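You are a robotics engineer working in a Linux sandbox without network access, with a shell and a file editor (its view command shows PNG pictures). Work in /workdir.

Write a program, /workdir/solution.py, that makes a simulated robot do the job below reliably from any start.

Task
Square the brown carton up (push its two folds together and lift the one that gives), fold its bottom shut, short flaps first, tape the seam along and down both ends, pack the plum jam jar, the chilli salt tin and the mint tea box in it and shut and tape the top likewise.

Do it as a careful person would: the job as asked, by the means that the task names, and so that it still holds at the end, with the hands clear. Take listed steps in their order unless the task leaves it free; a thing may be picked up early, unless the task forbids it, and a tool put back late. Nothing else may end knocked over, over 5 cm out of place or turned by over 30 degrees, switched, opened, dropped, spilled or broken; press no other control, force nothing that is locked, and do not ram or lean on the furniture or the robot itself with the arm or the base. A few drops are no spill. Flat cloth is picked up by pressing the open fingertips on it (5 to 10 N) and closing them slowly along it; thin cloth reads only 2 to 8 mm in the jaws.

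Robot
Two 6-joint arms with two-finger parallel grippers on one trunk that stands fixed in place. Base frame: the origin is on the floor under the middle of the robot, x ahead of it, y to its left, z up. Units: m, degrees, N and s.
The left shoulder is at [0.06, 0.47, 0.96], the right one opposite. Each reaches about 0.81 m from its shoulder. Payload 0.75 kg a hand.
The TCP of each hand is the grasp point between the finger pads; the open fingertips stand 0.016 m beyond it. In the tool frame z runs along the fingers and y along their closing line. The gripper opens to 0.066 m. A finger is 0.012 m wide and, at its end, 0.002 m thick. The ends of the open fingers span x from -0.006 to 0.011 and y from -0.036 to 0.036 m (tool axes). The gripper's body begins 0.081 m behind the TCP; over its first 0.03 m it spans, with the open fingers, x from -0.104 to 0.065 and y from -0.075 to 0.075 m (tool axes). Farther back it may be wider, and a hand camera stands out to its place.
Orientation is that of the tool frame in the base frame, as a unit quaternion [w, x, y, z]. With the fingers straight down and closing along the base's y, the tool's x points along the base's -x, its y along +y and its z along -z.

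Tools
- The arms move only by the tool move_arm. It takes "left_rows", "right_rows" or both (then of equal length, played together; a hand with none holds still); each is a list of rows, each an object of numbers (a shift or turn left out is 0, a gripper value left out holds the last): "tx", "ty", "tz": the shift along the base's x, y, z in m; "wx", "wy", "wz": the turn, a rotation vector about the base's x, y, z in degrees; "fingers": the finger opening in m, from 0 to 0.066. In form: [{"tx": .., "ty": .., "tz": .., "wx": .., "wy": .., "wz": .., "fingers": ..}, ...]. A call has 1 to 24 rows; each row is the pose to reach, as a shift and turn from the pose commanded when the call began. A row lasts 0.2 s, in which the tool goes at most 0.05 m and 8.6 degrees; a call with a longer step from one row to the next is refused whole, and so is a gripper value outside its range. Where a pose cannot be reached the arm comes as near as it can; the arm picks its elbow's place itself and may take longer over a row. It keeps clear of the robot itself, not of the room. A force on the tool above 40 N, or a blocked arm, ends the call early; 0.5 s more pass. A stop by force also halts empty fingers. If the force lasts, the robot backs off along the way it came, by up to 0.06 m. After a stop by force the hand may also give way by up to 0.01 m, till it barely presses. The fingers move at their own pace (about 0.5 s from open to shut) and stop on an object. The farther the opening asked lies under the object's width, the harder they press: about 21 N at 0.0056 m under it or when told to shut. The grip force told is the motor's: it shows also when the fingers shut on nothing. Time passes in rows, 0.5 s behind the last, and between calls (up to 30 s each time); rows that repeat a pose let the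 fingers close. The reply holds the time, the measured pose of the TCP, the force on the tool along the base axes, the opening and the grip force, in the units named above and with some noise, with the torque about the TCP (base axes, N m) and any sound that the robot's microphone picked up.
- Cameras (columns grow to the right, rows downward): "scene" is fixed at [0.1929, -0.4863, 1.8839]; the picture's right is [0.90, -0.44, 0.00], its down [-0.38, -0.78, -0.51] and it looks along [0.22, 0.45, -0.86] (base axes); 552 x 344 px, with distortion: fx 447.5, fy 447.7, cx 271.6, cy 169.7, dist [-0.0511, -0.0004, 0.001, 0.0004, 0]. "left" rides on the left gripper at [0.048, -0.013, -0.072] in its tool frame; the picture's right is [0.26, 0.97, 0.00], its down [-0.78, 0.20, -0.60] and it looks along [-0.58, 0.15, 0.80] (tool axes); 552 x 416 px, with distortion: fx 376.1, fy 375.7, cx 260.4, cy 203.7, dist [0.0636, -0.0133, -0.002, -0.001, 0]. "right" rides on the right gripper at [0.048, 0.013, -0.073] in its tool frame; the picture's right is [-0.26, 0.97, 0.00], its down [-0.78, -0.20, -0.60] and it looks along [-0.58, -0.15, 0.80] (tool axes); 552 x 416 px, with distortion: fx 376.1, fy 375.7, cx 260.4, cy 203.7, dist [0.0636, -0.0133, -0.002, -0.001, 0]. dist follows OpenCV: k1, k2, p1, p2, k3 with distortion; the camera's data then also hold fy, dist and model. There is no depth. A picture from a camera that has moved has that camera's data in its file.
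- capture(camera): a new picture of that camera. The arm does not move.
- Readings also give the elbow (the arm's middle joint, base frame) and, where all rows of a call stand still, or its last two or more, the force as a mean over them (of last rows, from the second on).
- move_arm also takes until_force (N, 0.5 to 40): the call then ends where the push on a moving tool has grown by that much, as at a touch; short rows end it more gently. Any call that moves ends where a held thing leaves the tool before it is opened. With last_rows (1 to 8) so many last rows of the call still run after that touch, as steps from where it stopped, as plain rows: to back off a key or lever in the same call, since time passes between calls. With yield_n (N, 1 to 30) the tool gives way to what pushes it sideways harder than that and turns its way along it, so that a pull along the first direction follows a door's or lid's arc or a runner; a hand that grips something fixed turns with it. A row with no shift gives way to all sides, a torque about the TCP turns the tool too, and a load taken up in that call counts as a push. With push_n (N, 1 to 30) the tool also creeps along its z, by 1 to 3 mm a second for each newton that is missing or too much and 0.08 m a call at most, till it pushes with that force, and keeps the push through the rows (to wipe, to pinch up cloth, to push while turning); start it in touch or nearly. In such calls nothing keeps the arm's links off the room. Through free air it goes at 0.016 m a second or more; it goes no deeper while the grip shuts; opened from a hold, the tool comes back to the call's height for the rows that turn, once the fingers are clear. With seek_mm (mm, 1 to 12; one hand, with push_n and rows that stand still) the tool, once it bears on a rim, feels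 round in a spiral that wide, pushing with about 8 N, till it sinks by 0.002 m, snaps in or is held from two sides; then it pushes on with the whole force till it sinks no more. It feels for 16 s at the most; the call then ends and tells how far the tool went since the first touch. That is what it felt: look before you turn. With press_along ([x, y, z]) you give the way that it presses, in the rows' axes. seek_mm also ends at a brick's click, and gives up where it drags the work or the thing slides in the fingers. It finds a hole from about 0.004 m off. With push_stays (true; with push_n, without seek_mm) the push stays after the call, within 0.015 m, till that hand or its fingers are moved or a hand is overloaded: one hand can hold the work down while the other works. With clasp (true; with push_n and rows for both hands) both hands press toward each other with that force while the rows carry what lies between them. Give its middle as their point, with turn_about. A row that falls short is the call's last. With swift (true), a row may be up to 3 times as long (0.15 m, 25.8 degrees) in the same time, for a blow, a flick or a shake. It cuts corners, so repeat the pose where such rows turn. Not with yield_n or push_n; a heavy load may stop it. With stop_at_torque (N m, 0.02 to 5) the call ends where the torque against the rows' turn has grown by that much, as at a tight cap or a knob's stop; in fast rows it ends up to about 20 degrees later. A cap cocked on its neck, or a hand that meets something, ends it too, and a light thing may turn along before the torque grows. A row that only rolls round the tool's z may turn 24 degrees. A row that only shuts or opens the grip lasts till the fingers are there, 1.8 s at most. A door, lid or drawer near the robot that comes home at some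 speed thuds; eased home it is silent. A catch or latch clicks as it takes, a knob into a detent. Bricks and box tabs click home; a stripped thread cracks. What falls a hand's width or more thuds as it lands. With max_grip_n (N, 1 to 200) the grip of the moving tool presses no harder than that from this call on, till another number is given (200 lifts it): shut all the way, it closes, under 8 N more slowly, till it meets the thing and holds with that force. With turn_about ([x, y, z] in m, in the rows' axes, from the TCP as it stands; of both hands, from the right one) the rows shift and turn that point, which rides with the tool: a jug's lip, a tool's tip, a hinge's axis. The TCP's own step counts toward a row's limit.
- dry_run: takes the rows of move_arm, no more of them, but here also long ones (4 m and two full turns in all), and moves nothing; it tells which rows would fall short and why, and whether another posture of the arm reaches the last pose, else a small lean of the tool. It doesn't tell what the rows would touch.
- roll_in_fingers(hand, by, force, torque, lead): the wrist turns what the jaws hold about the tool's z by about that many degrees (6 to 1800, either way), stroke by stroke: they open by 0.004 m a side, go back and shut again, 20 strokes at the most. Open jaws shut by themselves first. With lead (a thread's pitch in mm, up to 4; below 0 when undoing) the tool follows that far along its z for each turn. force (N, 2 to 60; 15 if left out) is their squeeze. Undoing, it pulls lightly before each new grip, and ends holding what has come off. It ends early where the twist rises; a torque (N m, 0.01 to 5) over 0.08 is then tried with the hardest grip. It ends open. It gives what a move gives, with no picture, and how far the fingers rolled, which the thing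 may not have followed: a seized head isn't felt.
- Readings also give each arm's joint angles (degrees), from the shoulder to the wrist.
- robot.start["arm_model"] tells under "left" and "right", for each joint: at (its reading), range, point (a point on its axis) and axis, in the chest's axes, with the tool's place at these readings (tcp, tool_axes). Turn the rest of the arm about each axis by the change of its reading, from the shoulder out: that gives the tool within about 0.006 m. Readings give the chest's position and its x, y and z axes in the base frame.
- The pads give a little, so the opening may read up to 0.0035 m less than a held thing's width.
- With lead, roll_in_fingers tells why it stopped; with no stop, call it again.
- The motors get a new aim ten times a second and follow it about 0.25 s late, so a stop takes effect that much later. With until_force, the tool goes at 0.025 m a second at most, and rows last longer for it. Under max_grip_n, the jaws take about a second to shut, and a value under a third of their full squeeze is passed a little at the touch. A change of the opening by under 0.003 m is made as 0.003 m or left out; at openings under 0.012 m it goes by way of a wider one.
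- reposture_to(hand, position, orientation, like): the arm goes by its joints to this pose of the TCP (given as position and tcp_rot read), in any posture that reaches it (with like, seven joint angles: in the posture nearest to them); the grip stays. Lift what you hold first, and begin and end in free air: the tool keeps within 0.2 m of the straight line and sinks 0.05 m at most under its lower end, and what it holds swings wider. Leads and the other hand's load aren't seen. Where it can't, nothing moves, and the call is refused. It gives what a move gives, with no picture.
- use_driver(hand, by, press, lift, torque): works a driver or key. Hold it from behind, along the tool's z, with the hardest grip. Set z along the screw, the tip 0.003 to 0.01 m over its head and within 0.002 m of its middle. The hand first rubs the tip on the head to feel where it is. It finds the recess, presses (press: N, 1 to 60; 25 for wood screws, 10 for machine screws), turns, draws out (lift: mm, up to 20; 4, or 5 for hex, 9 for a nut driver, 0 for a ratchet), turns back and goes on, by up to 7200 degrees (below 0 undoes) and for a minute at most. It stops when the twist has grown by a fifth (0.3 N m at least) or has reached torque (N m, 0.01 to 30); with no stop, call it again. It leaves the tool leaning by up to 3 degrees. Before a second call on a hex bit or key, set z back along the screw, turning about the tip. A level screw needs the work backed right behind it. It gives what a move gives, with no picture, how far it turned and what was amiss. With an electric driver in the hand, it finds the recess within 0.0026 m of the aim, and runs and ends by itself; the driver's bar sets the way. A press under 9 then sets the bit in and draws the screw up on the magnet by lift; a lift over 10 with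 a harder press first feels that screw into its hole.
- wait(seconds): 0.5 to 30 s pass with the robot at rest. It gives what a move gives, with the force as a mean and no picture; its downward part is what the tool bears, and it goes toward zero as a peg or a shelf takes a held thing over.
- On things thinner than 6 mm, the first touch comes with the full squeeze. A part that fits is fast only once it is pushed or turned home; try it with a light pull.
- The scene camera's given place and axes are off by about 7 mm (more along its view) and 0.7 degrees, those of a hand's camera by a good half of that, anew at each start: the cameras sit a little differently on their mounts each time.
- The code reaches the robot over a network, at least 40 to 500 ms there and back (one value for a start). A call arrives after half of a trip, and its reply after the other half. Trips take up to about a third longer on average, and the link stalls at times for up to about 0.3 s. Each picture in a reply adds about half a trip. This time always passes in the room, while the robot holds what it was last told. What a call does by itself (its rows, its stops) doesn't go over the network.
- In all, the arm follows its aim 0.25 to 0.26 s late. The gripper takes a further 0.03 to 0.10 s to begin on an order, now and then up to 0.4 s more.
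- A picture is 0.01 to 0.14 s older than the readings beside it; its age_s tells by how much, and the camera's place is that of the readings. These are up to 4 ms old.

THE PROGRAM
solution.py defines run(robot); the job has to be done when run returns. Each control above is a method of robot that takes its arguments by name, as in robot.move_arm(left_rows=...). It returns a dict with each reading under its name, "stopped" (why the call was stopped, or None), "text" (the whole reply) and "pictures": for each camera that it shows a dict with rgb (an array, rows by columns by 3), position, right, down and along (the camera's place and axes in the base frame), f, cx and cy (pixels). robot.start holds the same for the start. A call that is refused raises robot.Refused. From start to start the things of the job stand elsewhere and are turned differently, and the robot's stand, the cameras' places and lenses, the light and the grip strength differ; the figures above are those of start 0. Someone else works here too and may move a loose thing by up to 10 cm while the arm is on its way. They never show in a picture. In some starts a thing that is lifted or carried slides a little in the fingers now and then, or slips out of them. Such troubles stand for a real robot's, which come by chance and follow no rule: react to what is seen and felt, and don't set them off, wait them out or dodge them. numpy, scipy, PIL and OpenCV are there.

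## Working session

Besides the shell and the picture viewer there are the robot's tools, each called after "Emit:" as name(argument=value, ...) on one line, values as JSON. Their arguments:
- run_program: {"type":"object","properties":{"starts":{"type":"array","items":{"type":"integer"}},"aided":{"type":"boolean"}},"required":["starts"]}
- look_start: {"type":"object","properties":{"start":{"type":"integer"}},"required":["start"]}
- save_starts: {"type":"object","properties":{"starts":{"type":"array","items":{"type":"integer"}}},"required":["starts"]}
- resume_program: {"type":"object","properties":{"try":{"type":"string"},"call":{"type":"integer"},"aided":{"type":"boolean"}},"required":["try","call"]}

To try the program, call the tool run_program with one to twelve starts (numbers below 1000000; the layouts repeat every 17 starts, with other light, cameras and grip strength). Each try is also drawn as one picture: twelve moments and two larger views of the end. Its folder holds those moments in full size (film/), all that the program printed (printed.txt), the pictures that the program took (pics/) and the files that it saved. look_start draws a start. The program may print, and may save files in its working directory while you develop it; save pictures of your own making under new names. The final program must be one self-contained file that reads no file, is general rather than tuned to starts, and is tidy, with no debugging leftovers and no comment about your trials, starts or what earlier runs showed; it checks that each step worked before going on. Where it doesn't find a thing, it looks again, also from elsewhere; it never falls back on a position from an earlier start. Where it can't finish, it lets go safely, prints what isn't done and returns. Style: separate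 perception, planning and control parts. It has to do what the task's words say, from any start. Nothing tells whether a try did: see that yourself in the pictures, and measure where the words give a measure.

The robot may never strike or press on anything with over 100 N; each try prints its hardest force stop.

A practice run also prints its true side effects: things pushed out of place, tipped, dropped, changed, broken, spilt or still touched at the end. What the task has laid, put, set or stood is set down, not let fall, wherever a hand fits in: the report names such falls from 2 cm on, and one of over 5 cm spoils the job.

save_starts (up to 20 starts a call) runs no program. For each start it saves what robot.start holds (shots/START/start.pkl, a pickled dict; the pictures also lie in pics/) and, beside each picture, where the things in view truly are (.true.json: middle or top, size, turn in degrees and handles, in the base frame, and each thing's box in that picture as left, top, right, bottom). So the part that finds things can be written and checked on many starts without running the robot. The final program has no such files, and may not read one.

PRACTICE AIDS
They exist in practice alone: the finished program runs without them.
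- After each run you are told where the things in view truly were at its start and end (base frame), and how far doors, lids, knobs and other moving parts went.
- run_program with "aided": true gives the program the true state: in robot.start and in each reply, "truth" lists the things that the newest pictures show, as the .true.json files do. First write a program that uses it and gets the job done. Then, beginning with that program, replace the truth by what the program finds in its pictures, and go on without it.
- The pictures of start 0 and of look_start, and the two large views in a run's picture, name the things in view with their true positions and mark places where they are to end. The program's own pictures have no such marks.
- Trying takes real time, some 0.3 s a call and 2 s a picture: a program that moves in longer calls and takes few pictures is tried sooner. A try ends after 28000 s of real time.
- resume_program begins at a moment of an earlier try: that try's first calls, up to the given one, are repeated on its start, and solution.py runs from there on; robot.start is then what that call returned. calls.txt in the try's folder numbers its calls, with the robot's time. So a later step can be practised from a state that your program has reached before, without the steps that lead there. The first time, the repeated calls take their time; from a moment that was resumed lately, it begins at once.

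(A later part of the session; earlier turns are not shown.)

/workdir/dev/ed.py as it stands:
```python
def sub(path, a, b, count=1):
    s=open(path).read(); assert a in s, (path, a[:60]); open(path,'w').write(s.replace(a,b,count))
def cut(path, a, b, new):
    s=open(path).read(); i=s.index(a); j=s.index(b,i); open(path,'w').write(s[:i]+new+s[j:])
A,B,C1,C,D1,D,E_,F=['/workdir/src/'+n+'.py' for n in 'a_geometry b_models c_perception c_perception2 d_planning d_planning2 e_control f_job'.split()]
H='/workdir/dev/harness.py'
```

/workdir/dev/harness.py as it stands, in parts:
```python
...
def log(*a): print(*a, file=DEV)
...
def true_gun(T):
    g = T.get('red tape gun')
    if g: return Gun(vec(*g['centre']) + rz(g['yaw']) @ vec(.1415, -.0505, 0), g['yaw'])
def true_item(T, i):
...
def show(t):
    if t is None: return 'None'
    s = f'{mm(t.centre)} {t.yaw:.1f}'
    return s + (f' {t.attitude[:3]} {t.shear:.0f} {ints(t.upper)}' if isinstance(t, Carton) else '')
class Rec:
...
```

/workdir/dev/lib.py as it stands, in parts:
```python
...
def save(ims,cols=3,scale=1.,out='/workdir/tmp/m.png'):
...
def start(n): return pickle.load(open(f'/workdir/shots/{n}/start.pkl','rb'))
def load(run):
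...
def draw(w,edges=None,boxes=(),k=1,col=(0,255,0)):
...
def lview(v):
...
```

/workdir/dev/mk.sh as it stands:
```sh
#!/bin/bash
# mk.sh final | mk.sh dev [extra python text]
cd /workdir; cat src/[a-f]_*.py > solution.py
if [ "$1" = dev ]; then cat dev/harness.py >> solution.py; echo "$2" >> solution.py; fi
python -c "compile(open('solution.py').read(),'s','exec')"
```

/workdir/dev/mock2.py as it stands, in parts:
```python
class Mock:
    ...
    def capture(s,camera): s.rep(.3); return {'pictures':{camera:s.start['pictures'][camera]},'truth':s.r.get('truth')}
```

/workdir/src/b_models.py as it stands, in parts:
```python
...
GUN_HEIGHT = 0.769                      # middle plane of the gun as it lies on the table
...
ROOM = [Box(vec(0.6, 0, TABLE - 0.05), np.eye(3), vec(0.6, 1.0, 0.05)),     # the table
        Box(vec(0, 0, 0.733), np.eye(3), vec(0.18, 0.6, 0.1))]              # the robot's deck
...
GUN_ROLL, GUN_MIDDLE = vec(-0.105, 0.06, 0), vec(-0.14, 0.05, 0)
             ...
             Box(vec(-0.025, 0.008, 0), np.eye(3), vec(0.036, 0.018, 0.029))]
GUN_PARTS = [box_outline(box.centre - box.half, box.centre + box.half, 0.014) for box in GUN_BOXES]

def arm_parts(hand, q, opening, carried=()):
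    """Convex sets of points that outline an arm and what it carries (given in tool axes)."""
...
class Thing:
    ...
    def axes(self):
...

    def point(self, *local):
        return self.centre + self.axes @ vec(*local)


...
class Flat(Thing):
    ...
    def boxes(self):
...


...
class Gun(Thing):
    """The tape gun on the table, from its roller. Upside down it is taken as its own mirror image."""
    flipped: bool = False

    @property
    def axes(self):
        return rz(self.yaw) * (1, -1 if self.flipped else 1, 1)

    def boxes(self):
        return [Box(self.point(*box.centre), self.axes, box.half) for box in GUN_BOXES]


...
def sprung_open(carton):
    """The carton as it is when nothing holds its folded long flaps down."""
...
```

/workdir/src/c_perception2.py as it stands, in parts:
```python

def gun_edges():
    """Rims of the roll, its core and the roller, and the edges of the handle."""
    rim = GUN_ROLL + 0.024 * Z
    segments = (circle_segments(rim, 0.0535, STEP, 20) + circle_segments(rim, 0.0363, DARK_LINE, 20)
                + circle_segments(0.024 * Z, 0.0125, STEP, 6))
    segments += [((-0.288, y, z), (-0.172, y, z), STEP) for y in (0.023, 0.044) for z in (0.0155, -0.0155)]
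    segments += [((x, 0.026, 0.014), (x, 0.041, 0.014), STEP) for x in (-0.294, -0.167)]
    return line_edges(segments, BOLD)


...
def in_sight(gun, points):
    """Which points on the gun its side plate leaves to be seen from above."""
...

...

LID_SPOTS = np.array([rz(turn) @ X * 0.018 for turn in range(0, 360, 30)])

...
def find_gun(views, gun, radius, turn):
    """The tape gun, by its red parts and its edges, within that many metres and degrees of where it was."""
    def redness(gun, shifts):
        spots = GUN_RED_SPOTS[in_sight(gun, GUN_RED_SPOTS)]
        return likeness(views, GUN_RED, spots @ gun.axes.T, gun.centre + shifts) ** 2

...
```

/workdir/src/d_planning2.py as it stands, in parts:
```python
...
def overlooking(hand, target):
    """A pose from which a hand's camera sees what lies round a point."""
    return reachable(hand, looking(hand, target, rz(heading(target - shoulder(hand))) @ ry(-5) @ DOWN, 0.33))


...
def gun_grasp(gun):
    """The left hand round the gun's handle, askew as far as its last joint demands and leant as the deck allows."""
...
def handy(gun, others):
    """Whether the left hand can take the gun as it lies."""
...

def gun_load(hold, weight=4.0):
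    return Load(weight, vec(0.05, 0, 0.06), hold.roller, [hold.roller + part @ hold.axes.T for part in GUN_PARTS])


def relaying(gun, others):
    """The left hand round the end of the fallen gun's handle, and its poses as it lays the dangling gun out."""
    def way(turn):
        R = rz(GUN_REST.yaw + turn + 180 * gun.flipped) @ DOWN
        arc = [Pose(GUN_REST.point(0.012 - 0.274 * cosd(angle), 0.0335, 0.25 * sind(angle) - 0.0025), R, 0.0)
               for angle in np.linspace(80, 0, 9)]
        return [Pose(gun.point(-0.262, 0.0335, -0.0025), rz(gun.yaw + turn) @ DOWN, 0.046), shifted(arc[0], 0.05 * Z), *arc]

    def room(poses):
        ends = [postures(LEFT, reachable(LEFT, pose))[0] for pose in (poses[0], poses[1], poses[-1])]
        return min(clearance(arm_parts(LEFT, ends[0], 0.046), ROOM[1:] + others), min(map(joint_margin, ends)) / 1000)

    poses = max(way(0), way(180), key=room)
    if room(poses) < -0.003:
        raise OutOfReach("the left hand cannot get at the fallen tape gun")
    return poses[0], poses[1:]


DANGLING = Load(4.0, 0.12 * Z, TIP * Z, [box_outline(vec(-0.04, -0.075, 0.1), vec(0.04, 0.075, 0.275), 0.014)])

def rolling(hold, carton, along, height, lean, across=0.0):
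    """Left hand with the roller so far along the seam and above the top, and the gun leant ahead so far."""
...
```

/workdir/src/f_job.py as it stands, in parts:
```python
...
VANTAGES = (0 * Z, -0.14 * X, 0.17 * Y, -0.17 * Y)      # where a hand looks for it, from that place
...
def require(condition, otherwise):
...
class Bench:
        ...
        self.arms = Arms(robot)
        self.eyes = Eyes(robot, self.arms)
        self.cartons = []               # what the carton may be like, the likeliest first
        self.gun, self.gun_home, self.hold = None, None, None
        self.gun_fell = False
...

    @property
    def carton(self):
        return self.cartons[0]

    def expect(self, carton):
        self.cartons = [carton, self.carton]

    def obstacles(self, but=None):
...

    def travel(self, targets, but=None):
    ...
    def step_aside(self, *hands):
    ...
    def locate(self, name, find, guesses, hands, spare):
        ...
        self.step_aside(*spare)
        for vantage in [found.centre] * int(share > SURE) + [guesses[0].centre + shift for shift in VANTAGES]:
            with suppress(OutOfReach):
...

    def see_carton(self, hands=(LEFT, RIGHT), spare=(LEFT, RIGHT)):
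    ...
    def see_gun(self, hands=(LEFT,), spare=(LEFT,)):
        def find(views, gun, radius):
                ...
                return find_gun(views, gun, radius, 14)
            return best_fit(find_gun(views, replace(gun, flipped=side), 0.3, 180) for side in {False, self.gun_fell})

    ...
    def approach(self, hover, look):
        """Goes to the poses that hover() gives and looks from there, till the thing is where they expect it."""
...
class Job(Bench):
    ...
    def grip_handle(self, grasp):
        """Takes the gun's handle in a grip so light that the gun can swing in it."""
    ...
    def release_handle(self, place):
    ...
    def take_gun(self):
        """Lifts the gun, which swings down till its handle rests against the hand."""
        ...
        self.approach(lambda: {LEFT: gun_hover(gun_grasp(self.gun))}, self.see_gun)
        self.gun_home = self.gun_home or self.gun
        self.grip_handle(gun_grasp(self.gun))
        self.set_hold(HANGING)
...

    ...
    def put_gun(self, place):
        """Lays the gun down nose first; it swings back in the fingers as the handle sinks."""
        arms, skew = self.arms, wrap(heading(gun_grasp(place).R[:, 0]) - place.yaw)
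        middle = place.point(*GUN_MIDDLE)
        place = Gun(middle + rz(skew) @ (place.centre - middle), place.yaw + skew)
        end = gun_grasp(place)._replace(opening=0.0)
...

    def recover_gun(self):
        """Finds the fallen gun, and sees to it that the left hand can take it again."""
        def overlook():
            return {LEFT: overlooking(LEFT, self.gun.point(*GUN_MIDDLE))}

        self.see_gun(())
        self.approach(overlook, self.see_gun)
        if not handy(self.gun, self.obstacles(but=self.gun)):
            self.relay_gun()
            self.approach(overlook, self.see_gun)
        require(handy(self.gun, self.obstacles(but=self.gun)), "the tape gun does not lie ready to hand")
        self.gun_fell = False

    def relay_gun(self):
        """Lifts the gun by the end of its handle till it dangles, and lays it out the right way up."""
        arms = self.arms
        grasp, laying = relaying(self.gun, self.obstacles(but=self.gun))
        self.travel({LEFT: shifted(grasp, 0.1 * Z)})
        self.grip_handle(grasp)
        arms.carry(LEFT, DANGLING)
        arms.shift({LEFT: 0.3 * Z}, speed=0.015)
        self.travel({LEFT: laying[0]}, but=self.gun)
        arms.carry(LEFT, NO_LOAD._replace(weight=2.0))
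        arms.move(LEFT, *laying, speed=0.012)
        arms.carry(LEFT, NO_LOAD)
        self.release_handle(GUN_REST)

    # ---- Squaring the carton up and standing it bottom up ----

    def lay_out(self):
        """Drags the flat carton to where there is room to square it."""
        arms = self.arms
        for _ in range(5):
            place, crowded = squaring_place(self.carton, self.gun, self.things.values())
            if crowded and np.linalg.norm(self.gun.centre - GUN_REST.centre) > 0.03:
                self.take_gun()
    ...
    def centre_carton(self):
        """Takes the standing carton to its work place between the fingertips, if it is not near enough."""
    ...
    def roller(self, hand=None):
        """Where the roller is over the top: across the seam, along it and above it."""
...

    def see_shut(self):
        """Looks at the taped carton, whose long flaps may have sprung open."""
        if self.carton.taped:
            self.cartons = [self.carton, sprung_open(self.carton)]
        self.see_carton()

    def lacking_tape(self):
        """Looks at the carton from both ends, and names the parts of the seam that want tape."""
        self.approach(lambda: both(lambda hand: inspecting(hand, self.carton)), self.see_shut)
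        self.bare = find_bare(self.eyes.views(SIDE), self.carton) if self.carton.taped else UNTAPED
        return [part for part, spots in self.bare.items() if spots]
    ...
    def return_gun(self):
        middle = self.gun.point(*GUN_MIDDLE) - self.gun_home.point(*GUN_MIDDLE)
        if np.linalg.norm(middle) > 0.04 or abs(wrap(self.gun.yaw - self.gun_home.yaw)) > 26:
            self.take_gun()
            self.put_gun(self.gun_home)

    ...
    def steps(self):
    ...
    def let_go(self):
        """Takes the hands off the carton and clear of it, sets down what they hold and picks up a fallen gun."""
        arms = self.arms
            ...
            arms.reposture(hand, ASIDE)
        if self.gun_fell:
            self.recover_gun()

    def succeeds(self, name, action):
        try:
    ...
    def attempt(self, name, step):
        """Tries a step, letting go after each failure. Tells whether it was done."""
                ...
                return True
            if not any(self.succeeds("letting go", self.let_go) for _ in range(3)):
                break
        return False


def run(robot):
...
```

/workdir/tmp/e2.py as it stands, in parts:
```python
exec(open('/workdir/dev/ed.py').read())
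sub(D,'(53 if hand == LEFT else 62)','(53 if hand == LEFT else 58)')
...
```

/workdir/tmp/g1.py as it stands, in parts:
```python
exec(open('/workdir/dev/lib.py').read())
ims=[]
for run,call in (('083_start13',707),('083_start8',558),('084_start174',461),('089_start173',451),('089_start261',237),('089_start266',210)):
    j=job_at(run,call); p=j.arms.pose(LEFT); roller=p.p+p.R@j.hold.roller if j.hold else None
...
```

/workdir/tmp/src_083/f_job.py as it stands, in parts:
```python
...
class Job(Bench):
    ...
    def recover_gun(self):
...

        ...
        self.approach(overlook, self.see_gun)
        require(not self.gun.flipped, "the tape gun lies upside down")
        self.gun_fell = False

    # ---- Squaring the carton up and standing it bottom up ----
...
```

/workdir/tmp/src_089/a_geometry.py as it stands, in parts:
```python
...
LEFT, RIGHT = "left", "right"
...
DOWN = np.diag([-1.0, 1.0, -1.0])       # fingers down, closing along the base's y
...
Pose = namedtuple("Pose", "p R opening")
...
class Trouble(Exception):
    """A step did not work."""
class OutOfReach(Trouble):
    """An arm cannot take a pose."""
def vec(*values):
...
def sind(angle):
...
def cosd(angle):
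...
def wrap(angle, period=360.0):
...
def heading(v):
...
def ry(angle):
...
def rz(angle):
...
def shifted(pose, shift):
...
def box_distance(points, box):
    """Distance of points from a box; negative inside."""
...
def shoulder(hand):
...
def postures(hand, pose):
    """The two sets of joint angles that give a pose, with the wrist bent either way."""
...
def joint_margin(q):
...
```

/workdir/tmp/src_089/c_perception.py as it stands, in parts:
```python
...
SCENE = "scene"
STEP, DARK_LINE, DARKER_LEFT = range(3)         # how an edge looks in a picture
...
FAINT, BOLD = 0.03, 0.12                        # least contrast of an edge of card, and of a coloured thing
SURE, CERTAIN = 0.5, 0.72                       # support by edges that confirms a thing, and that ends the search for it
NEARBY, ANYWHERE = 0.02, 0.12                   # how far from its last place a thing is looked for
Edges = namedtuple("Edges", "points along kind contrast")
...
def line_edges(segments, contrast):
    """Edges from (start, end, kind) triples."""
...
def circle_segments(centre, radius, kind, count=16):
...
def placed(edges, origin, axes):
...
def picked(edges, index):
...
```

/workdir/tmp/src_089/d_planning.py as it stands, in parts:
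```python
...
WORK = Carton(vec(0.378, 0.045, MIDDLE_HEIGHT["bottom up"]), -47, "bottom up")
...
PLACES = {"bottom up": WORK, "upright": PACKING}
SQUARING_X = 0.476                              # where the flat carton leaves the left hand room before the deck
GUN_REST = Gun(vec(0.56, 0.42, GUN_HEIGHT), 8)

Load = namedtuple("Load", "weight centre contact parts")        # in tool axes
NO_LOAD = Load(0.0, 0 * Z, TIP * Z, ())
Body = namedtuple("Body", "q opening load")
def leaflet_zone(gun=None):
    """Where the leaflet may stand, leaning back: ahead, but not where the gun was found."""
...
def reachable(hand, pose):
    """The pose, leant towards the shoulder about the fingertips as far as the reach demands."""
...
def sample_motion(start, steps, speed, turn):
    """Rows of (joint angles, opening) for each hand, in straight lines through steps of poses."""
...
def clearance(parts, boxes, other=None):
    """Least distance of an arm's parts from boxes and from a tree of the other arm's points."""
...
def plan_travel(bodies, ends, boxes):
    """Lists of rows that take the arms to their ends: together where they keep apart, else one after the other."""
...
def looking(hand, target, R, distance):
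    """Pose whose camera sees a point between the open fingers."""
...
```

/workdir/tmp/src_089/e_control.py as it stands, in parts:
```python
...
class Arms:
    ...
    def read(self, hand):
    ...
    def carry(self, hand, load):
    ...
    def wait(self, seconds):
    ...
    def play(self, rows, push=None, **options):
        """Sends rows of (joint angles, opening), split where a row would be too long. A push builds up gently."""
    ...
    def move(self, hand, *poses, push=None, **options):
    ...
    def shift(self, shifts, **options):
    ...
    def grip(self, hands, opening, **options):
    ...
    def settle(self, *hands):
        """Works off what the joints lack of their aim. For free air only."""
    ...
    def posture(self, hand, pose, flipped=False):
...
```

```bash
cd /workdir && cp -r src tmp/src_089b && python - <<'E'
exec(open('dev/ed.py').read())
cut(C,'def gun_edges():','LID_SPOTS','''def in_sight(points, flipped):
    """Which points on the gun its side plate leaves to be seen from above."""
    return (points[:, 0] < -0.184) | (points[:, 1] > 0.077) | (not flipped)


def gun_edges(flipped):
    """Rims of the roll, its core and the roller, and the edges of the handle; upside down, those of the side plate."""
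    rim = GUN_ROLL + 0.024 * Z
    segments = (circle_segments(rim, 0.0535, STEP, 20) + circle_segments(rim, 0.0363, DARK_LINE, 20)
                + circle_segments(0.024 * Z, 0.0125, STEP, 6))
    segments += [((-0.288, y, z), (-0.172, y, z), STEP) for y in (0.023, 0.044) for z in (0.0155, -0.0155)]
    segments += [((x, 0.026, 0.014), (x, 0.041, 0.014), STEP) for x in (-0.294, -0.167)]
    edges = line_edges(segments, BOLD)
    if not flipped:
        return edges
    plate = line_edges([((*a, 0.029), (*b, 0.029), STEP) for a, b in zip(GUN_PLATE, GUN_PLATE[1:])], BOLD)
    edges = Edges(*map(np.concatenate, zip(picked(edges, in_sight(edges.points, True)), plate)))
    return placed(edges, GUN_ROLL - ry(-4.5) @ GUN_ROLL, ry(-4.5))      # it rocks back onto its handle


GUN_EDGES = {flipped: gun_edges(flipped) for flipped in (False, True)}
GUN_RED = (0.65, -0.13)
GUN_RED_SPOTS = np.array([vec(x, 0.0335, 0.015) for x in np.linspace(-0.28, -0.18, 6)]
                         + [GUN_ROLL + rz(turn) @ vec(0.024, 0, 0.024) for turn in range(0, 360, 60)])


def gun_shape(gun):
    handle = gun.boxes()[1]
    hiding = [] if gun.flipped else [handle._replace(half=handle.half - 0.002)]
    return placed(GUN_EDGES[gun.flipped], gun.centre, gun.axes), hiding


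''')
sub(C,'''        spots = GUN_RED_SPOTS[in_sight(gun, GUN_RED_SPOTS)]
''','''        spots = GUN_RED_SPOTS[in_sight(GUN_RED_SPOTS, gun.flipped)] - 0.01 * gun.flipped * Z
''')
sub(B,'GUN_PARTS =','GUN_PLATE = ((-0.045, 0.0065), (-0.18, 0.0185), (-0.18, 0.0735), (-0.073, 0.0735), (0.004, 0.005))\nGUN_PARTS =')
E
cat > tmp/g2.py <<'E'
exec(open('/workdir/dev/lib.py').read())
L=load('089_start266'); ims=[]
g=Gun(vec(.325,.565,GUN_HEIGHT),68,True)
for i in range(68,80):
    v=L[i]; w=lview(v)
    f,s=find_gun([w],g,NEARBY,14); f2,s2=find_gun([w],replace(g,flipped=False),.12,30)
    print(i,v['camera'],f.centre,round(f.yaw,1),round(s,2),'| unflipped',round(s2,2))
    if i in (68,70,72,74,77,79): ims.append(draw(w,gun_shape(f)[0]))
save(ims,3,1.)
E
OMP_NUM_THREADS=1 python tmp/g2.py
```

```text
68 scene [0.326 0.579 0.769] 71.0 0.65 | unflipped 0.26
69 scene [0.326 0.578 0.769] 70.4 0.65 | unflipped 0.26
70 left [0.34  0.569 0.769] 61.8 0.24 | unflipped 0.16
71 scene [0.324 0.578 0.769] 70.1 0.66 | unflipped 0.25
72 left [0.328 0.581 0.769] 70.1 0.62 | unflipped 0.34
73 scene [0.324 0.577 0.769] 69.1 0.66 | unflipped 0.23
74 left [0.321 0.58  0.769] 70.9 0.48 | unflipped 0.21
75 scene [0.323 0.577 0.769] 68.3 0.64 | unflipped 0.23
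76 scene [0.324 0.577 0.769] 67.6 0.64 | unflipped 0.23
77 left [0.324 0.58  0.769] 68.4 0.49 | unflipped 0.3
78 scene [0.323 0.577 0.769] 67.8 0.63 | unflipped 0.25
79 left [0.318 0.581 0.769] 70.2 0.15 | unflipped 0.16
```

View /workdir/tmp/m.png

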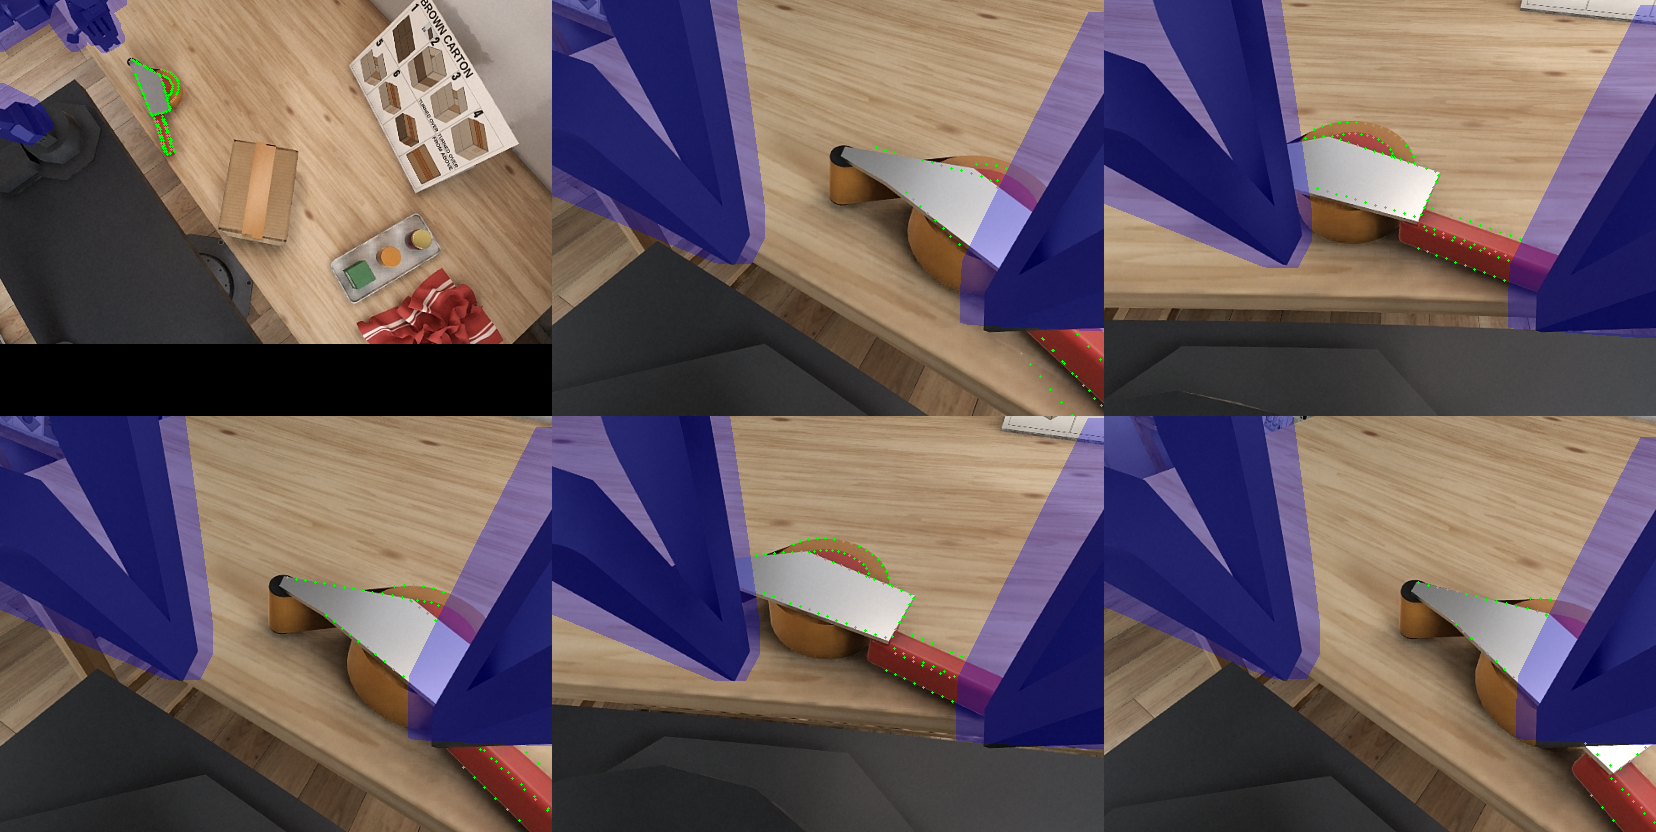

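```bash
cd /workdir && python - <<'E'
exec(open('dev/ed.py').read())
sub(C,'''    edges = Edges(*map(np.concatenate, zip(picked(edges, in_sight(edges.points, True)), plate)))
    return placed(edges, GUN_ROLL - ry(-4.5) @ GUN_ROLL, ry(-4.5))      # it rocks back onto its handle
''','''    return Edges(*map(np.concatenate, zip(picked(edges, in_sight(edges.points, True)), plate)))
''')
sub(C,'''    hiding = [] if gun.flipped else [handle._replace(half=handle.half - 0.002)]
    return placed(GUN_EDGES[gun.flipped], gun.centre, gun.axes), hiding
''','''    return placed(GUN_EDGES[gun.flipped], gun.centre, gun.axes), [handle._replace(half=handle.half - 0.002)]
''')
sub(C,' - 0.01 * gun.flipped * Z','')
sub(B,'''    """The tape gun on the table, from its roller. Upside down it is taken as its own mirror image."""''',
'''    """The tape gun on the table, from its roller. Upside down it is taken as its mirror image, with its handle low."""''')
sub(B,'''        return rz(self.yaw) * (1, -1 if self.flipped else 1, 1)
''','''        return rz(self.yaw) @ ry(-4.5) * (1, -1, 1) if self.flipped else rz(self.yaw)

    @property
    def middle(self):
        return self.point(*GUN_MIDDLE)

    def on_side(self, flipped):
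        return Gun(vec(*self.centre[:2], GUN_HEIGHT + 0.008 * flipped), self.yaw, flipped)
''')
sub(B,'''    def point(self, *local):
        return self.centre + self.axes @ vec(*local)
''','''    @property
    def middle(self):
        return self.centre

    def point(self, *local):
        return self.centre + self.axes @ vec(*local)
''')
sub(F,'replace(gun, flipped=side), 0.3, 180)','gun.on_side(side), 0.3, 180)')
sub(F,'[found.centre] * int(share > SURE) + [guesses[0].centre + shift for shift in VANTAGES]','[found.middle] * int(share > SURE) + [guesses[0].middle + shift for shift in VANTAGES]')
sub(F,'middle = place.point(*GUN_MIDDLE)\n        place = Gun(middle + rz(skew) @ (place.centre - middle), place.yaw + skew)','place = Gun(place.middle + rz(skew) @ (place.centre - place.middle), place.yaw + skew)')
sub(D,'''    return reachable(hand, looking(hand, target, rz(heading(target - shoulder(hand))) @ ry(-5) @ DOWN, 0.33))''',
'''    way = (target - shoulder(hand)) * (1, 1, 0)
    pitch = np.interp(np.linalg.norm(way), [0.28, 0.45], [28, -5])
    return reachable(hand, looking(hand, target, rz(heading(way)) @ ry(pitch) @ DOWN, 0.33))''')
cut(D,'def relaying(','DANGLING =','''def dangling_grasp(gun, others):
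    """The left hand round the end of the fallen gun's handle, and how far it is turned from the gun's heading."""
    def grasp(turn, lean):
        place = vec(*gun.point(-0.262, 0.0335, 0)[:2], GUN_HEIGHT - 0.004)
        return Pose(place, rz(gun.yaw) @ ry(lean) @ rz(turn) @ DOWN, 0.046)

    def room(option):
        with suppress(OutOfReach):
            pose = grasp(*option)
            low, high = (postures(LEFT, reachable(LEFT, shifted(pose, lift * Z)))[0] for lift in (0, 0.3))
            if min(joint_margin(low), joint_margin(high)) > 3 and abs(high[5] - low[5]) < 90:
                return min(clearance(arm_parts(LEFT, low, pose.opening), ROOM[1:] + others), 0.02)
        return -1

    best = max(product((0, 180), (0, 15, -15, 30, -30)), key=room)
    if room(best) < -0.003:
        raise OutOfReach("the left hand cannot get at the fallen tape gun")
    return grasp(*best), best[0]


def laying_out(turn):
    """Poses that lay the dangling gun out, with its nose dragging behind the hand."""
    def pose(back, height, lean):
        return Pose(GUN_LAID.point(-0.262 + back, 0.0335, height), GUN_LAID.axes @ ry(-lean) @ rz(turn) @ DOWN, 0.0)

    arc = [pose(0.33 * (sind(84) - sind(angle)), 0.275 * cosd(angle) - 0.032, np.interp(angle, [30, 84], [35, 0]))
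           for angle in np.linspace(0, 84, 9)]
    return [pose(0.36, 0.3, 0), pose(0.36, 0.28, 35), pose(0.36, 0.252, 35), *arc]


''')
sub(D1,'''GUN_REST = Gun(vec(0.56, 0.42, GUN_HEIGHT), 8)
''','''GUN_REST = Gun(vec(0.56, 0.42, GUN_HEIGHT), 8)
GUN_LAID = Gun(vec(0.54, 0.48, GUN_HEIGHT), 28)         # where it is laid out after a fall
''')
cut(F,'    def recover_gun(self):','    # ---- Squaring','''    def recover_gun(self):
        """Finds the fallen gun, and sees to it that it lies out of the way and ready to hand."""
        def examine():
            self.approach(lambda: {LEFT: overlooking(LEFT, self.gun.middle)}, self.see_gun)
            return handy(self.gun, self.obstacles(but=self.gun))

        self.see_gun(())
        with suppress(Trouble):
            self.see_shut(())
        if not examine():
            self.relay_gun()
            require(examine(), "the tape gun does not lie ready to hand")
        if in_the_way(self.gun):
            self.take_gun()
            self.put_gun(GUN_REST)
        self.gun_fell = False

    def relay_gun(self):
        """Lifts the gun by the end of its handle till it dangles, and lays it out the right way up."""
        arms = self.arms
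        grasp, turn = dangling_grasp(self.gun, self.obstacles(but=self.gun))
        laying = laying_out(turn + 180 * self.gun.flipped)
        self.travel({LEFT: shifted(grasp, 0.1 * Z)})
        self.grip_handle(grasp)
        arms.carry(LEFT, DANGLING)
        arms.shift({LEFT: 0.3 * Z}, speed=0.015)
        self.travel({LEFT: laying[0]}, but=self.gun)
        arms.move(LEFT, *laying[1:3], speed=0.012)
        arms.settle(LEFT)
        arms.carry(LEFT, NO_LOAD._replace(weight=2.0))
        arms.move(LEFT, *laying[3:], speed=0.012)
        arms.carry(LEFT, NO_LOAD)
        self.release_handle(GUN_LAID)

''')
sub(D,'def gun_load(','''def in_the_way(gun):
    """Whether the gun lies where the carton and the hands need room."""
    return min(box_distance(WORK.centre[None], box)[0] for box in gun.boxes()) < 0.24


def gun_load(''')
sub(F,'''    def see_shut(self):
        """Looks at the taped carton, whose long flaps may have sprung open."""
        if self.carton.taped:
            self.cartons = [self.carton, sprung_open(self.carton)]
        self.see_carton()
''','''    def see_shut(self, hands=(LEFT, RIGHT)):
        """Looks at the carton, whose long flaps may have sprung open if they were shut."""
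        if self.carton.attitude in PLACES and min(self.carton.upper) > 80:
            self.cartons = [self.carton] * self.carton.taped + [sprung_open(self.carton)]
        self.see_carton(hands)
''')
sub(F,'''        if self.carton.taped:
            if not self.lacking_tape():
                return
        else:
            if min(self.carton.upper) > 80:
                self.cartons = [sprung_open(self.carton)]
            self.see_carton()
''','''        if not self.carton.taped:
            self.see_shut()
        elif not self.lacking_tape():
            return
''')
sub(F,'''        middle = self.gun.point(*GUN_MIDDLE) - self.gun_home.point(*GUN_MIDDLE)
        if np.linalg.norm(middle) > 0.04 or abs(wrap(self.gun.yaw - self.gun_home.yaw)) > 26:
''','''        require(not self.gun.flipped, "the tape gun lies upside down")
        if np.linalg.norm(self.gun.middle - self.gun_home.middle) > 0.04 or abs(wrap(self.gun.yaw - self.gun_home.yaw)) > 26:
''')
sub(F,'''        if self.gun_fell:
            self.recover_gun()

''','''
''')
sub(F,'''sets down what they hold and picks up a fallen gun."""''','''and sets down what they hold."""''')
sub(F,'''            if not any(self.succeeds("letting go", self.let_go) for _ in range(3)):
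                break
''','''            if not any(self.succeeds("letting go", self.let_go) for _ in range(3)):
                break
            if self.gun_fell and step != self.recover_gun:
                self.attempt("picking up the fallen tape gun", self.recover_gun)
''')
sub(H,'''    if g: return Gun(vec(*g['centre']) + rz(g['yaw']) @ vec(.1415, -.0505, 0), g['yaw'])''','''    if g: return Gun(vec(*g['centre']) + rz(g['yaw']) @ vec(.1415, -.0505 * (-1 if g['tilt'] > 130 else 1), 0), g['yaw'], g['tilt'] > 130)''')
sub(H,'''    return s + (f' {t.attitude''','''    if getattr(t, 'flipped', 0): s += ' flipped'
    return s + (f' {t.attitude''')
E
sed -i 's/Gun(vec(.325,.565,GUN_HEIGHT),68,True)/Gun(vec(.325,.565,GUN_HEIGHT),68).on_side(True)/; s/replace(g,flipped=False)/g.on_side(False)/' tmp/g2.py; OMP_NUM_THREADS=1 python tmp/g2.py; grep -n "GUN_MIDDLE\|overlooking" src/*.py | cut -c1-170
```

```text
68 scene [0.326 0.579 0.777] 71.2 0.73 | unflipped 0.26
69 scene [0.326 0.578 0.777] 70.5 0.72 | unflipped 0.26
70 left [0.34  0.567 0.777] 61.6 0.13 | unflipped 0.16
71 scene [0.323 0.578 0.777] 70.2 0.74 | unflipped 0.25
72 left [0.329 0.58  0.777] 70.1 0.65 | unflipped 0.34
73 scene [0.324 0.576 0.777] 69.0 0.74 | unflipped 0.23
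74 left [0.321 0.58  0.777] 70.7 0.48 | unflipped 0.21
75 scene [0.322 0.577 0.777] 68.3 0.73 | unflipped 0.23
76 scene [0.323 0.577 0.777] 67.7 0.7 | unflipped 0.23
77 left [0.324 0.58  0.777] 68.3 0.57 | unflipped 0.3
78 scene [0.322 0.577 0.777] 68.0 0.69 | unflipped 0.25
79 left [0.32  0.58  0.777] 69.0 0.15 | unflipped 0.16
src/b_models.py:49:GUN_ROLL, GUN_MIDDLE = vec(-0.105, 0.06, 0), vec(-0.14, 0.05, 0)
src/b_models.py:105:        return self.point(*GUN_MIDDLE)
src/d_planning2.py:11:def overlooking(hand, target):
src/f_job.py:56:                self.travel({spare[0]: overlooking(spare[0], vantage)})
src/f_job.py:124:            self.travel({LEFT: overlooking(LEFT, vec(0.42, 0.05, TABLE))})
src/f_job.py:217:            self.approach(lambda: {LEFT: overlooking(LEFT, self.gun.middle)}, self.see_gun)
src/f_job.py:672:            self.approach_carton(lambda carton: {RIGHT: overlooking(RIGHT, carton.centre)})
```

```bash
cd /workdir && python - <<'E'
exec(open('dev/ed.py').read())
sub(F,'''        require(not self.gun.flipped, "the tape gun lies upside down")
        if np.linalg.norm(self.gun.middle - self.gun_home.middle) > 0.04 or abs(wrap(self.gun.yaw - self.gun_home.yaw)) > 26:
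''','''        gun, home = self.gun, self.gun_home
        if gun.flipped or np.linalg.norm(gun.middle - home.middle) > 0.04 or abs(wrap(gun.yaw - home.yaw)) > 26:
''')
sub(F,'''        self.gun_home = self.gun_home or self.gun
''','''        require(not self.gun.flipped, "the tape gun lies upside down")
        self.gun_home = self.gun_home or self.gun
''')
E
cat > tmp/t_drop.py <<'E'
def CODE(j):
    rng = np.random.default_rng(int(abs(j.arms.robot.start['right_position'][0]) * 1e5))
    for n, step in j.steps()[:4]:
        if not j.attempt(n, step): return
    for k in range(4):
        def drop():
            if j.dropped: return
            j.take_gun(); j.dropped = True
            j.step_aside(RIGHT)
            j.travel({LEFT: rolling(j.hold, j.carton, 0.165, 0.04, 30)})
            end = gun_grasp(GUN_REST)._replace(opening=0.0); pose = shifted(end, GUN_REST.axes @ vec(0.02, 0, 0.16))
            bodies = {h: Body(a.goal, a.opening, a.load) for h, a in j.arms.arm.items()}
            rows = plan_travel(bodies, {LEFT: j.arms.posture(LEFT, pose)}, ROOM + j.obstacles())[0]
            n = 1 + int(len(rows) * (k + rng.random()) / 5); j.arms.play(rows[:n]); log('DROP at row', n, 'of', len(rows))
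            with suppress(Trouble): j.arms.grip([LEFT], 0.05)
            j.arms.wait(1); j.arms.shift({LEFT: 0.03 * Z}); j.arms.grip([LEFT], 0.0)
            j.arms.robot.capture(camera=SCENE); g = j.arms.robot.truth['red tape gun']; log('LANDED', g['centre'], g['yaw'], g['tilt'])
            raise Trouble('forced drop')
        j.dropped = False
        j.attempt('drop', drop)
        j.arms.robot.capture(camera=SCENE); g = j.arms.robot.truth['red tape gun']; log('RESULT', 'FELL' if j.gun_fell else 'ok', g['centre'], g['yaw'], g['tilt'])
        if j.gun_fell: return
        j.see_shut(); j.centre_carton()
E
cat > tmp/g3.py <<'E'
exec(open('/workdir/dev/lib.py').read())
for turn in (0,180,360):
    P=laying_out(turn); q=postures(LEFT,reachable(LEFT,P[0]))[0]
    rows=sample_motion({LEFT:q},[{LEFT:p} for p in P[1:]],.012,7)
    Q=np.array([r[LEFT][0] for r in rows]); print(turn,len(rows),Q.min(0).round(),Q.max(0).round(),min(clearance(arm_parts(LEFT,q,0.02),ROOM[1:]) for q in Q))
print(handy(GUN_LAID,WORK.boxes()),in_the_way(GUN_LAID),in_the_way(GUN_REST))
rng=np.random.default_rng(0); bad=0
for k in range(200):
    yaw=rng.uniform(-180,180); m=vec(rng.uniform(.33,.6),rng.uniform(.25,.55),GUN_HEIGHT); g=Gun(m-rz(yaw)@GUN_MIDDLE,yaw).on_side(bool(k%2))
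    e=g.point(-.262,.0335,0)
    if e[0]<.22 or clearance([np.concatenate([g.centre+p@g.axes.T for p in GUN_PARTS])],WORK.boxes())<.003: continue
    try: dangling_grasp(g,WORK.boxes()+[leaflet_zone()])
    except OutOfReach: bad+=1; print('no',e,round(yaw))
print(bad)
E
OMP_NUM_THREADS=1 python tmp/g3.py
```

```text
0 51 [ -8. -12.  46. -33.  24.  20.] [ 22.  31. 144.   0.  86.  63.] 0.03899367689522529
180 51 [  -8.  -12.   46.  -33.   24. -160.] [  22.   31.  144.    0.   86. -117.] 0.030745327398604777
360 51 [ -8. -12.  46. -33.  24.  20.] [ 22.  31. 144.   0.  86.  63.] 0.03899367689522529
True False False
no [0.695 0.279 0.756] 157
no [0.708 0.216 0.769] 154
no [0.737 0.5   0.756] 131
no [0.634 0.22  0.769] 109
no [0.672 0.176 0.756] 96
no [0.638 0.279 0.769] 127
no [0.699 0.312 0.756] 149
no [0.651 0.286 0.756] 78
no [0.717 0.24  0.756] 136
no [0.729 0.302 0.756] 135
no [0.588 0.233 0.756] 94
no [0.656 0.222 0.756] 99
no [0.603 0.196 0.756] 106
13
```

```bash
cd /workdir && dev/mk.sh dev "$(cat tmp/t_drop.py)" && cp -r src tmp/src_090
```

```text
(no output)
```

Emit:
run_program(starts=[270,271,272,273,274,275,276,277,278,279], aided=true)

```text
start 270: the program ran to its end; ended at 748 s after 450 calls; force stops 0; side effects: none; picture: runs/090_start270/film.png
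truly, at the start (base frame, m): plum jam jar middle [0.612, -0.292, 0.775], turned 90.0 degrees; brown carton inside top [0.329, 0.074, 0.818], turned -11.0 degrees; chilli salt tin middle [0.522, -0.292, 0.77], turned 90.0 degrees; mint tea box middle [0.432, -0.292, 0.777], turned 90.0 degrees; brown carton left wall middle [0.308, 0.121, 0.748], turned to 2.0 degrees (shut 90.0, open 0.0); brown carton left bottom flap middle [0.292, 0.04, 0.748], turned to 0.0 degrees (shut 90.0, open 0.0); brown carton front bottom flap middle [0.321, 0.031, 0.742], turned to 0.0 degrees (shut 90.0, open 0.0); brown carton left top flap middle [0.323, 0.202, 0.748], turned to 0.0 degrees (shut 90.0, open 0.0); brown carton back wall middle [0.485, 0.088, 0.751], turned to 178.0 degrees (shut 90.0, open 0.0); brown carton front top flap middle [0.353, 0.201, 0.742], turned to 0.0 degrees (shut 90.0, open 0.0); brown carton back bottom flap middle [0.469, 0.004, 0.751], turned to 0.0 degrees (shut 90.0, open 0.0); brown carton back top flap middle [0.5, 0.173, 0.751], turned to 0.0 degrees (shut 90.0, open 0.0); red tape gun middle [0.369, 0.291, 0.769], turned -2.0 degrees; pantry tray middle [0.522, -0.292, 0.746], turned 90.0 degrees; leaflet middle [0.721, 0.009, 0.873], turned -96.0 degrees
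truly, at the end (base frame, m): brown carton middle [0.24, -0.015, 0.864], turned -128.0 degrees; plum jam jar middle [0.612, -0.292, 0.775], turned 90.0 degrees; brown carton inside top [0.3, -0.062, 0.906], turned -128.0 degrees; chilli salt tin middle [0.522, -0.292, 0.77], turned 90.0 degrees; mint tea box middle [0.432, -0.292, 0.777], turned 90.0 degrees; tea towel middle [0.484, -0.601, 0.752], its own corners [[0.341, -0.462, 0.741], [0.36, -0.705, 0.741], [0.612, -0.728, 0.741], [0.609, -0.495, 0.741]], 48% lying open; red tape gun middle [0.326, 0.216, 0.767], turned 19.0 degrees; brown carton right wall middle [0.233, -0.149, 0.864], turned to 87.6 degrees (shut 90.0, open 0.0); brown carton right bottom flap middle [0.258, -0.12, 0.907], turned to 92.6 degrees (shut 90.0, open 0.0); brown carton back bottom flap middle [0.327, -0.091, 0.912], turned to 90.3 degrees (shut 90.0, open 0.0); brown carton back wall middle [0.357, -0.114, 0.864], turned to 92.4 degrees (shut 90.0, open 0.0); pantry tray middle [0.522, -0.292, 0.746], turned 90.0 degrees
truly, parts that move: brown carton left wall turns from 90 (shut) to 0 (open) degrees: 2 at the start, 2 to 135 on the way, 87.6 at the end; brown carton left bottom flap turns from 90 (shut) to 0 (open) degrees: 0 at the start, -0.4 to 155.2 on the way, 92.4 at the end; brown carton front bottom flap turns from 90 (shut) to 0 (open) degrees: 0 at the start, 0 to 90.4 on the way, 90.4 at the end; brown carton left top flap turns from 90 (shut) to 0 (open) degrees: 0 at the start, 0 to 0.4 on the way, 0.2 at the end; brown carton back wall turns from 90 (shut) to 0 (open) degrees: 178 at the start, 45 to 178 on the way, 92.4 at the end; brown carton front top flap turns from 90 (shut) to 0 (open) degrees: 0 at the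 start, -1.6 to 2.8 on the way, 1 at the end; brown carton back bottom flap turns from 90 (shut) to 0 (open) degrees: 0 at the start, 0 to 90.4 on the way, 90.3 at the end; brown carton back top flap turns from 90 (shut) to 0 (open) degrees: 0 at the start, 0 to 4.7 on the way, 1.4 at the end
Trouble in shutting and taping its bottom: a move was cut short: stopped in row 5 (left hand): the held thing left the tool; the commanded pose is now the measured one.
Trouble in drop: forced drop.
Trouble in picking up the fallen tape gun: a move was cut short: stopped in row 5 (left hand): the held thing left the tool; the commanded pose is now the measured one.
Trouble in picking up the fallen tape gun: a move was cut short: stopped in row 5 (left hand): the held thing left the tool; the commanded pose is now the measured one.
Trouble in picking up the fallen tape gun: a move was cut short: stopped in row 5 (left hand): the held thing left the tool; the commanded pose is now the measured one.
Trouble in picking up the fallen tape gun: a move was cut short: stopped in row 5 (left hand): the held thing left the tool; the commanded pose is now the measured one.

start 271: the program ran to its end; ended at 718 s after 422 calls; force stops 2, the hardest at 43 N; side effects: none; picture: runs/090_start271/film.png
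truly, at the start (base frame, m): brown carton middle [0.414, 0.085, 0.742], turned -90.0 degrees; plum jam jar middle [0.371, -0.257, 0.775], turned -91.0 degrees; brown carton inside top [0.372, 0.085, 0.818], turned -90.0 degrees; chilli salt tin middle [0.461, -0.258, 0.77], turned -91.0 degrees; mint tea box middle [0.55, -0.259, 0.777], turned -91.0 degrees; brown carton left bottom flap middle [0.332, 0.116, 0.748], turned to 0.0 degrees (shut 90.0, open 0.0); brown carton front bottom flap middle [0.328, 0.086, 0.742], turned to 0.0 degrees (shut 90.0, open 0.0); brown carton left wall middle [0.414, 0.115, 0.748], turned to 2.0 degrees (shut 90.0, open 0.0); brown carton back bottom flap middle [0.327, -0.064, 0.751], turned to 0.0 degrees (shut 90.0, open 0.0); brown carton back wall middle [0.414, -0.065, 0.751], turned to 178.0 degrees (shut 90.0, open 0.0); brown carton left top flap middle [0.497, 0.115, 0.748], turned to 0.0 degrees (shut 90.0, open 0.0); brown carton front top flap middle [0.5, 0.085, 0.742], turned to 0.0 degrees (shut 90.0, open 0.0); brown carton back top flap middle [0.5, -0.065, 0.751], turned to 0.0 degrees (shut 90.0, open 0.0); pantry tray middle [0.461, -0.258, 0.746], turned -91.0 degrees; red tape gun middle [0.539, 0.337, 0.769], turned -25.0 degrees
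truly, at the end (base frame, m): brown carton middle [0.364, 0.026, 0.863], turned -149.0 degrees; plum jam jar middle [0.371, -0.257, 0.775], turned -91.0 degrees; brown carton inside top [0.403, -0.04, 0.906], turned -149.0 degrees; chilli salt tin middle [0.461, -0.258, 0.77], turned -91.0 degrees; mint tea box middle [0.55, -0.259, 0.777], turned -91.0 degrees; red tape gun middle [0.571, 0.43, 0.769], turned -3.0 degrees; pantry tray middle [0.461, -0.258, 0.746], turned -91.0 degrees; tea towel middle [0.584, -0.551, 0.752], its own corners [[0.441, -0.412, 0.741], [0.46, -0.655, 0.741], [0.712, -0.678, 0.741], [0.709, -0.445, 0.741]], 48% lying open; brown carton left wall middle [0.496, 0.015, 0.864], turned to 90.2 degrees (shut 90.0, open 0.0); brown carton front bottom flap middle [0.384, -0.006, 0.911], turned to 90.5 degrees (shut 90.0, open 0.0); brown carton left bottom flap middle [0.463, -0.005, 0.906], turned to 93.1 degrees (shut 90.0, open 0.0); brown carton right wall middle [0.312, -0.094, 0.864], turned to 90.2 degrees (shut 90.0, open 0.0); brown carton right bottom flap middle [0.344, -0.074, 0.905], turned to 93.6 degrees (shut 90.0, open 0.0); brown carton back wall middle [0.443, -0.106, 0.864], turned to 89.8 degrees (shut 90.0, open 0.0); brown carton back bottom flap middle [0.424, -0.073, 0.912], turned to 90.2 degrees (shut 90.0, open 0.0)
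truly, parts that move: brown carton left bottom flap turns from 90 (shut) to 0 (open) degrees: 0 at the start, -0.2 to 154.8 on the way, 93.1 at the end; brown carton front bottom flap turns from 90 (shut) to 0 (open) degrees: 0 at the start, 0 to 90.6 on the way, 90.5 at the end; brown carton left wall turns from 90 (shut) to 0 (open) degrees: 2 at the start, 2 to 135 on the way, 90.2 at the end; brown carton back bottom flap turns from 90 (shut) to 0 (open) degrees: 0 at the start, 0 to 90.2 on the way, 90.2 at the end; brown carton back wall turns from 90 (shut) to 0 (open) degrees: 178 at the start, 45 to 178 on the way, 89.8 at the end; brown carton left top flap turns from 90 (shut) to 0 (open) degrees: 0 at the start, -1.9 to 1.2 on the way, 1 at the end; brown carton front top flap turns from 90 (shut) to 0 (open) degrees: 0 at the start, -16.4 to 4.1 on the way, -10.8 at the end; brown carton back top flap turns from 90 (shut) to 0 (open) degrees: 0 at the start, 0 to 2.3 on the way, 1.4 at the end
Trouble in drop: forced drop.
Trouble in drop: forced drop.
Trouble in picking up the fallen tape gun: a move was cut short: stopped in row 8 (left hand): the force on the tool passed its limit at 40 N (the readings are from after the stop); the commanded pose is now the measured one.
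Trouble in picking up the fallen tape gun: a move was cut short: stopped in row 4 (left hand): the force on the tool passed its limit at 43 N (the readings are from after the stop); the commanded pose is now the measured one.
Trouble in picking up the fallen tape gun: a move was cut short: stopped in row 11 (left hand): the held thing left the tool; the commanded pose is now the measured one.
EXC run/CODE/centre_carton/approach_carton/approach/travel/travel/posture/reachable OutOfReach('the left arm cannot reach [0.549 0.037 0.926]')

start 272: the program ran to its end; ended at 555 s after 322 calls; force stops 0; side effects: carton right is still touched; carton left is still touched; picture: runs/090_start272/film.png
truly, at the start (base frame, m): brown carton middle [0.465, 0.12, 0.742], turned -90.0 degrees; plum jam jar middle [0.482, -0.24, 0.775], turned -94.0 degrees; brown carton inside top [0.422, 0.12, 0.818], turned -90.0 degrees; chilli salt tin middle [0.572, -0.246, 0.77], turned -94.0 degrees; mint tea box middle [0.662, -0.252, 0.777], turned -94.0 degrees; brown carton left bottom flap middle [0.382, 0.15, 0.748], turned to 0.0 degrees (shut 90.0, open 0.0); brown carton front bottom flap middle [0.378, 0.12, 0.742], turned to 0.0 degrees (shut 90.0, open 0.0); brown carton left wall middle [0.465, 0.15, 0.748], turned to 2.0 degrees (shut 90.0, open 0.0); brown carton right bottom flap middle [0.382, -0.06, 0.744], turned to -0.0 degrees (shut 90.0, open 0.0); brown carton back bottom flap middle [0.378, -0.03, 0.751], turned to 0.0 degrees (shut 90.0, open 0.0); brown carton back wall middle [0.465, -0.03, 0.751], turned to 178.0 degrees (shut 90.0, open 0.0); brown carton left top flap middle [0.547, 0.15, 0.748], turned to 0.0 degrees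 (shut 90.0, open 0.0); brown carton front top flap middle [0.551, 0.12, 0.742], turned to 0.0 degrees (shut 90.0, open 0.0); brown carton back top flap middle [0.551, -0.03, 0.751], turned to 0.0 degrees (shut 90.0, open 0.0); pantry tray middle [0.572, -0.246, 0.746], turned -94.0 degrees; red tape gun middle [0.506, 0.4, 0.769], turned 0.0 degrees
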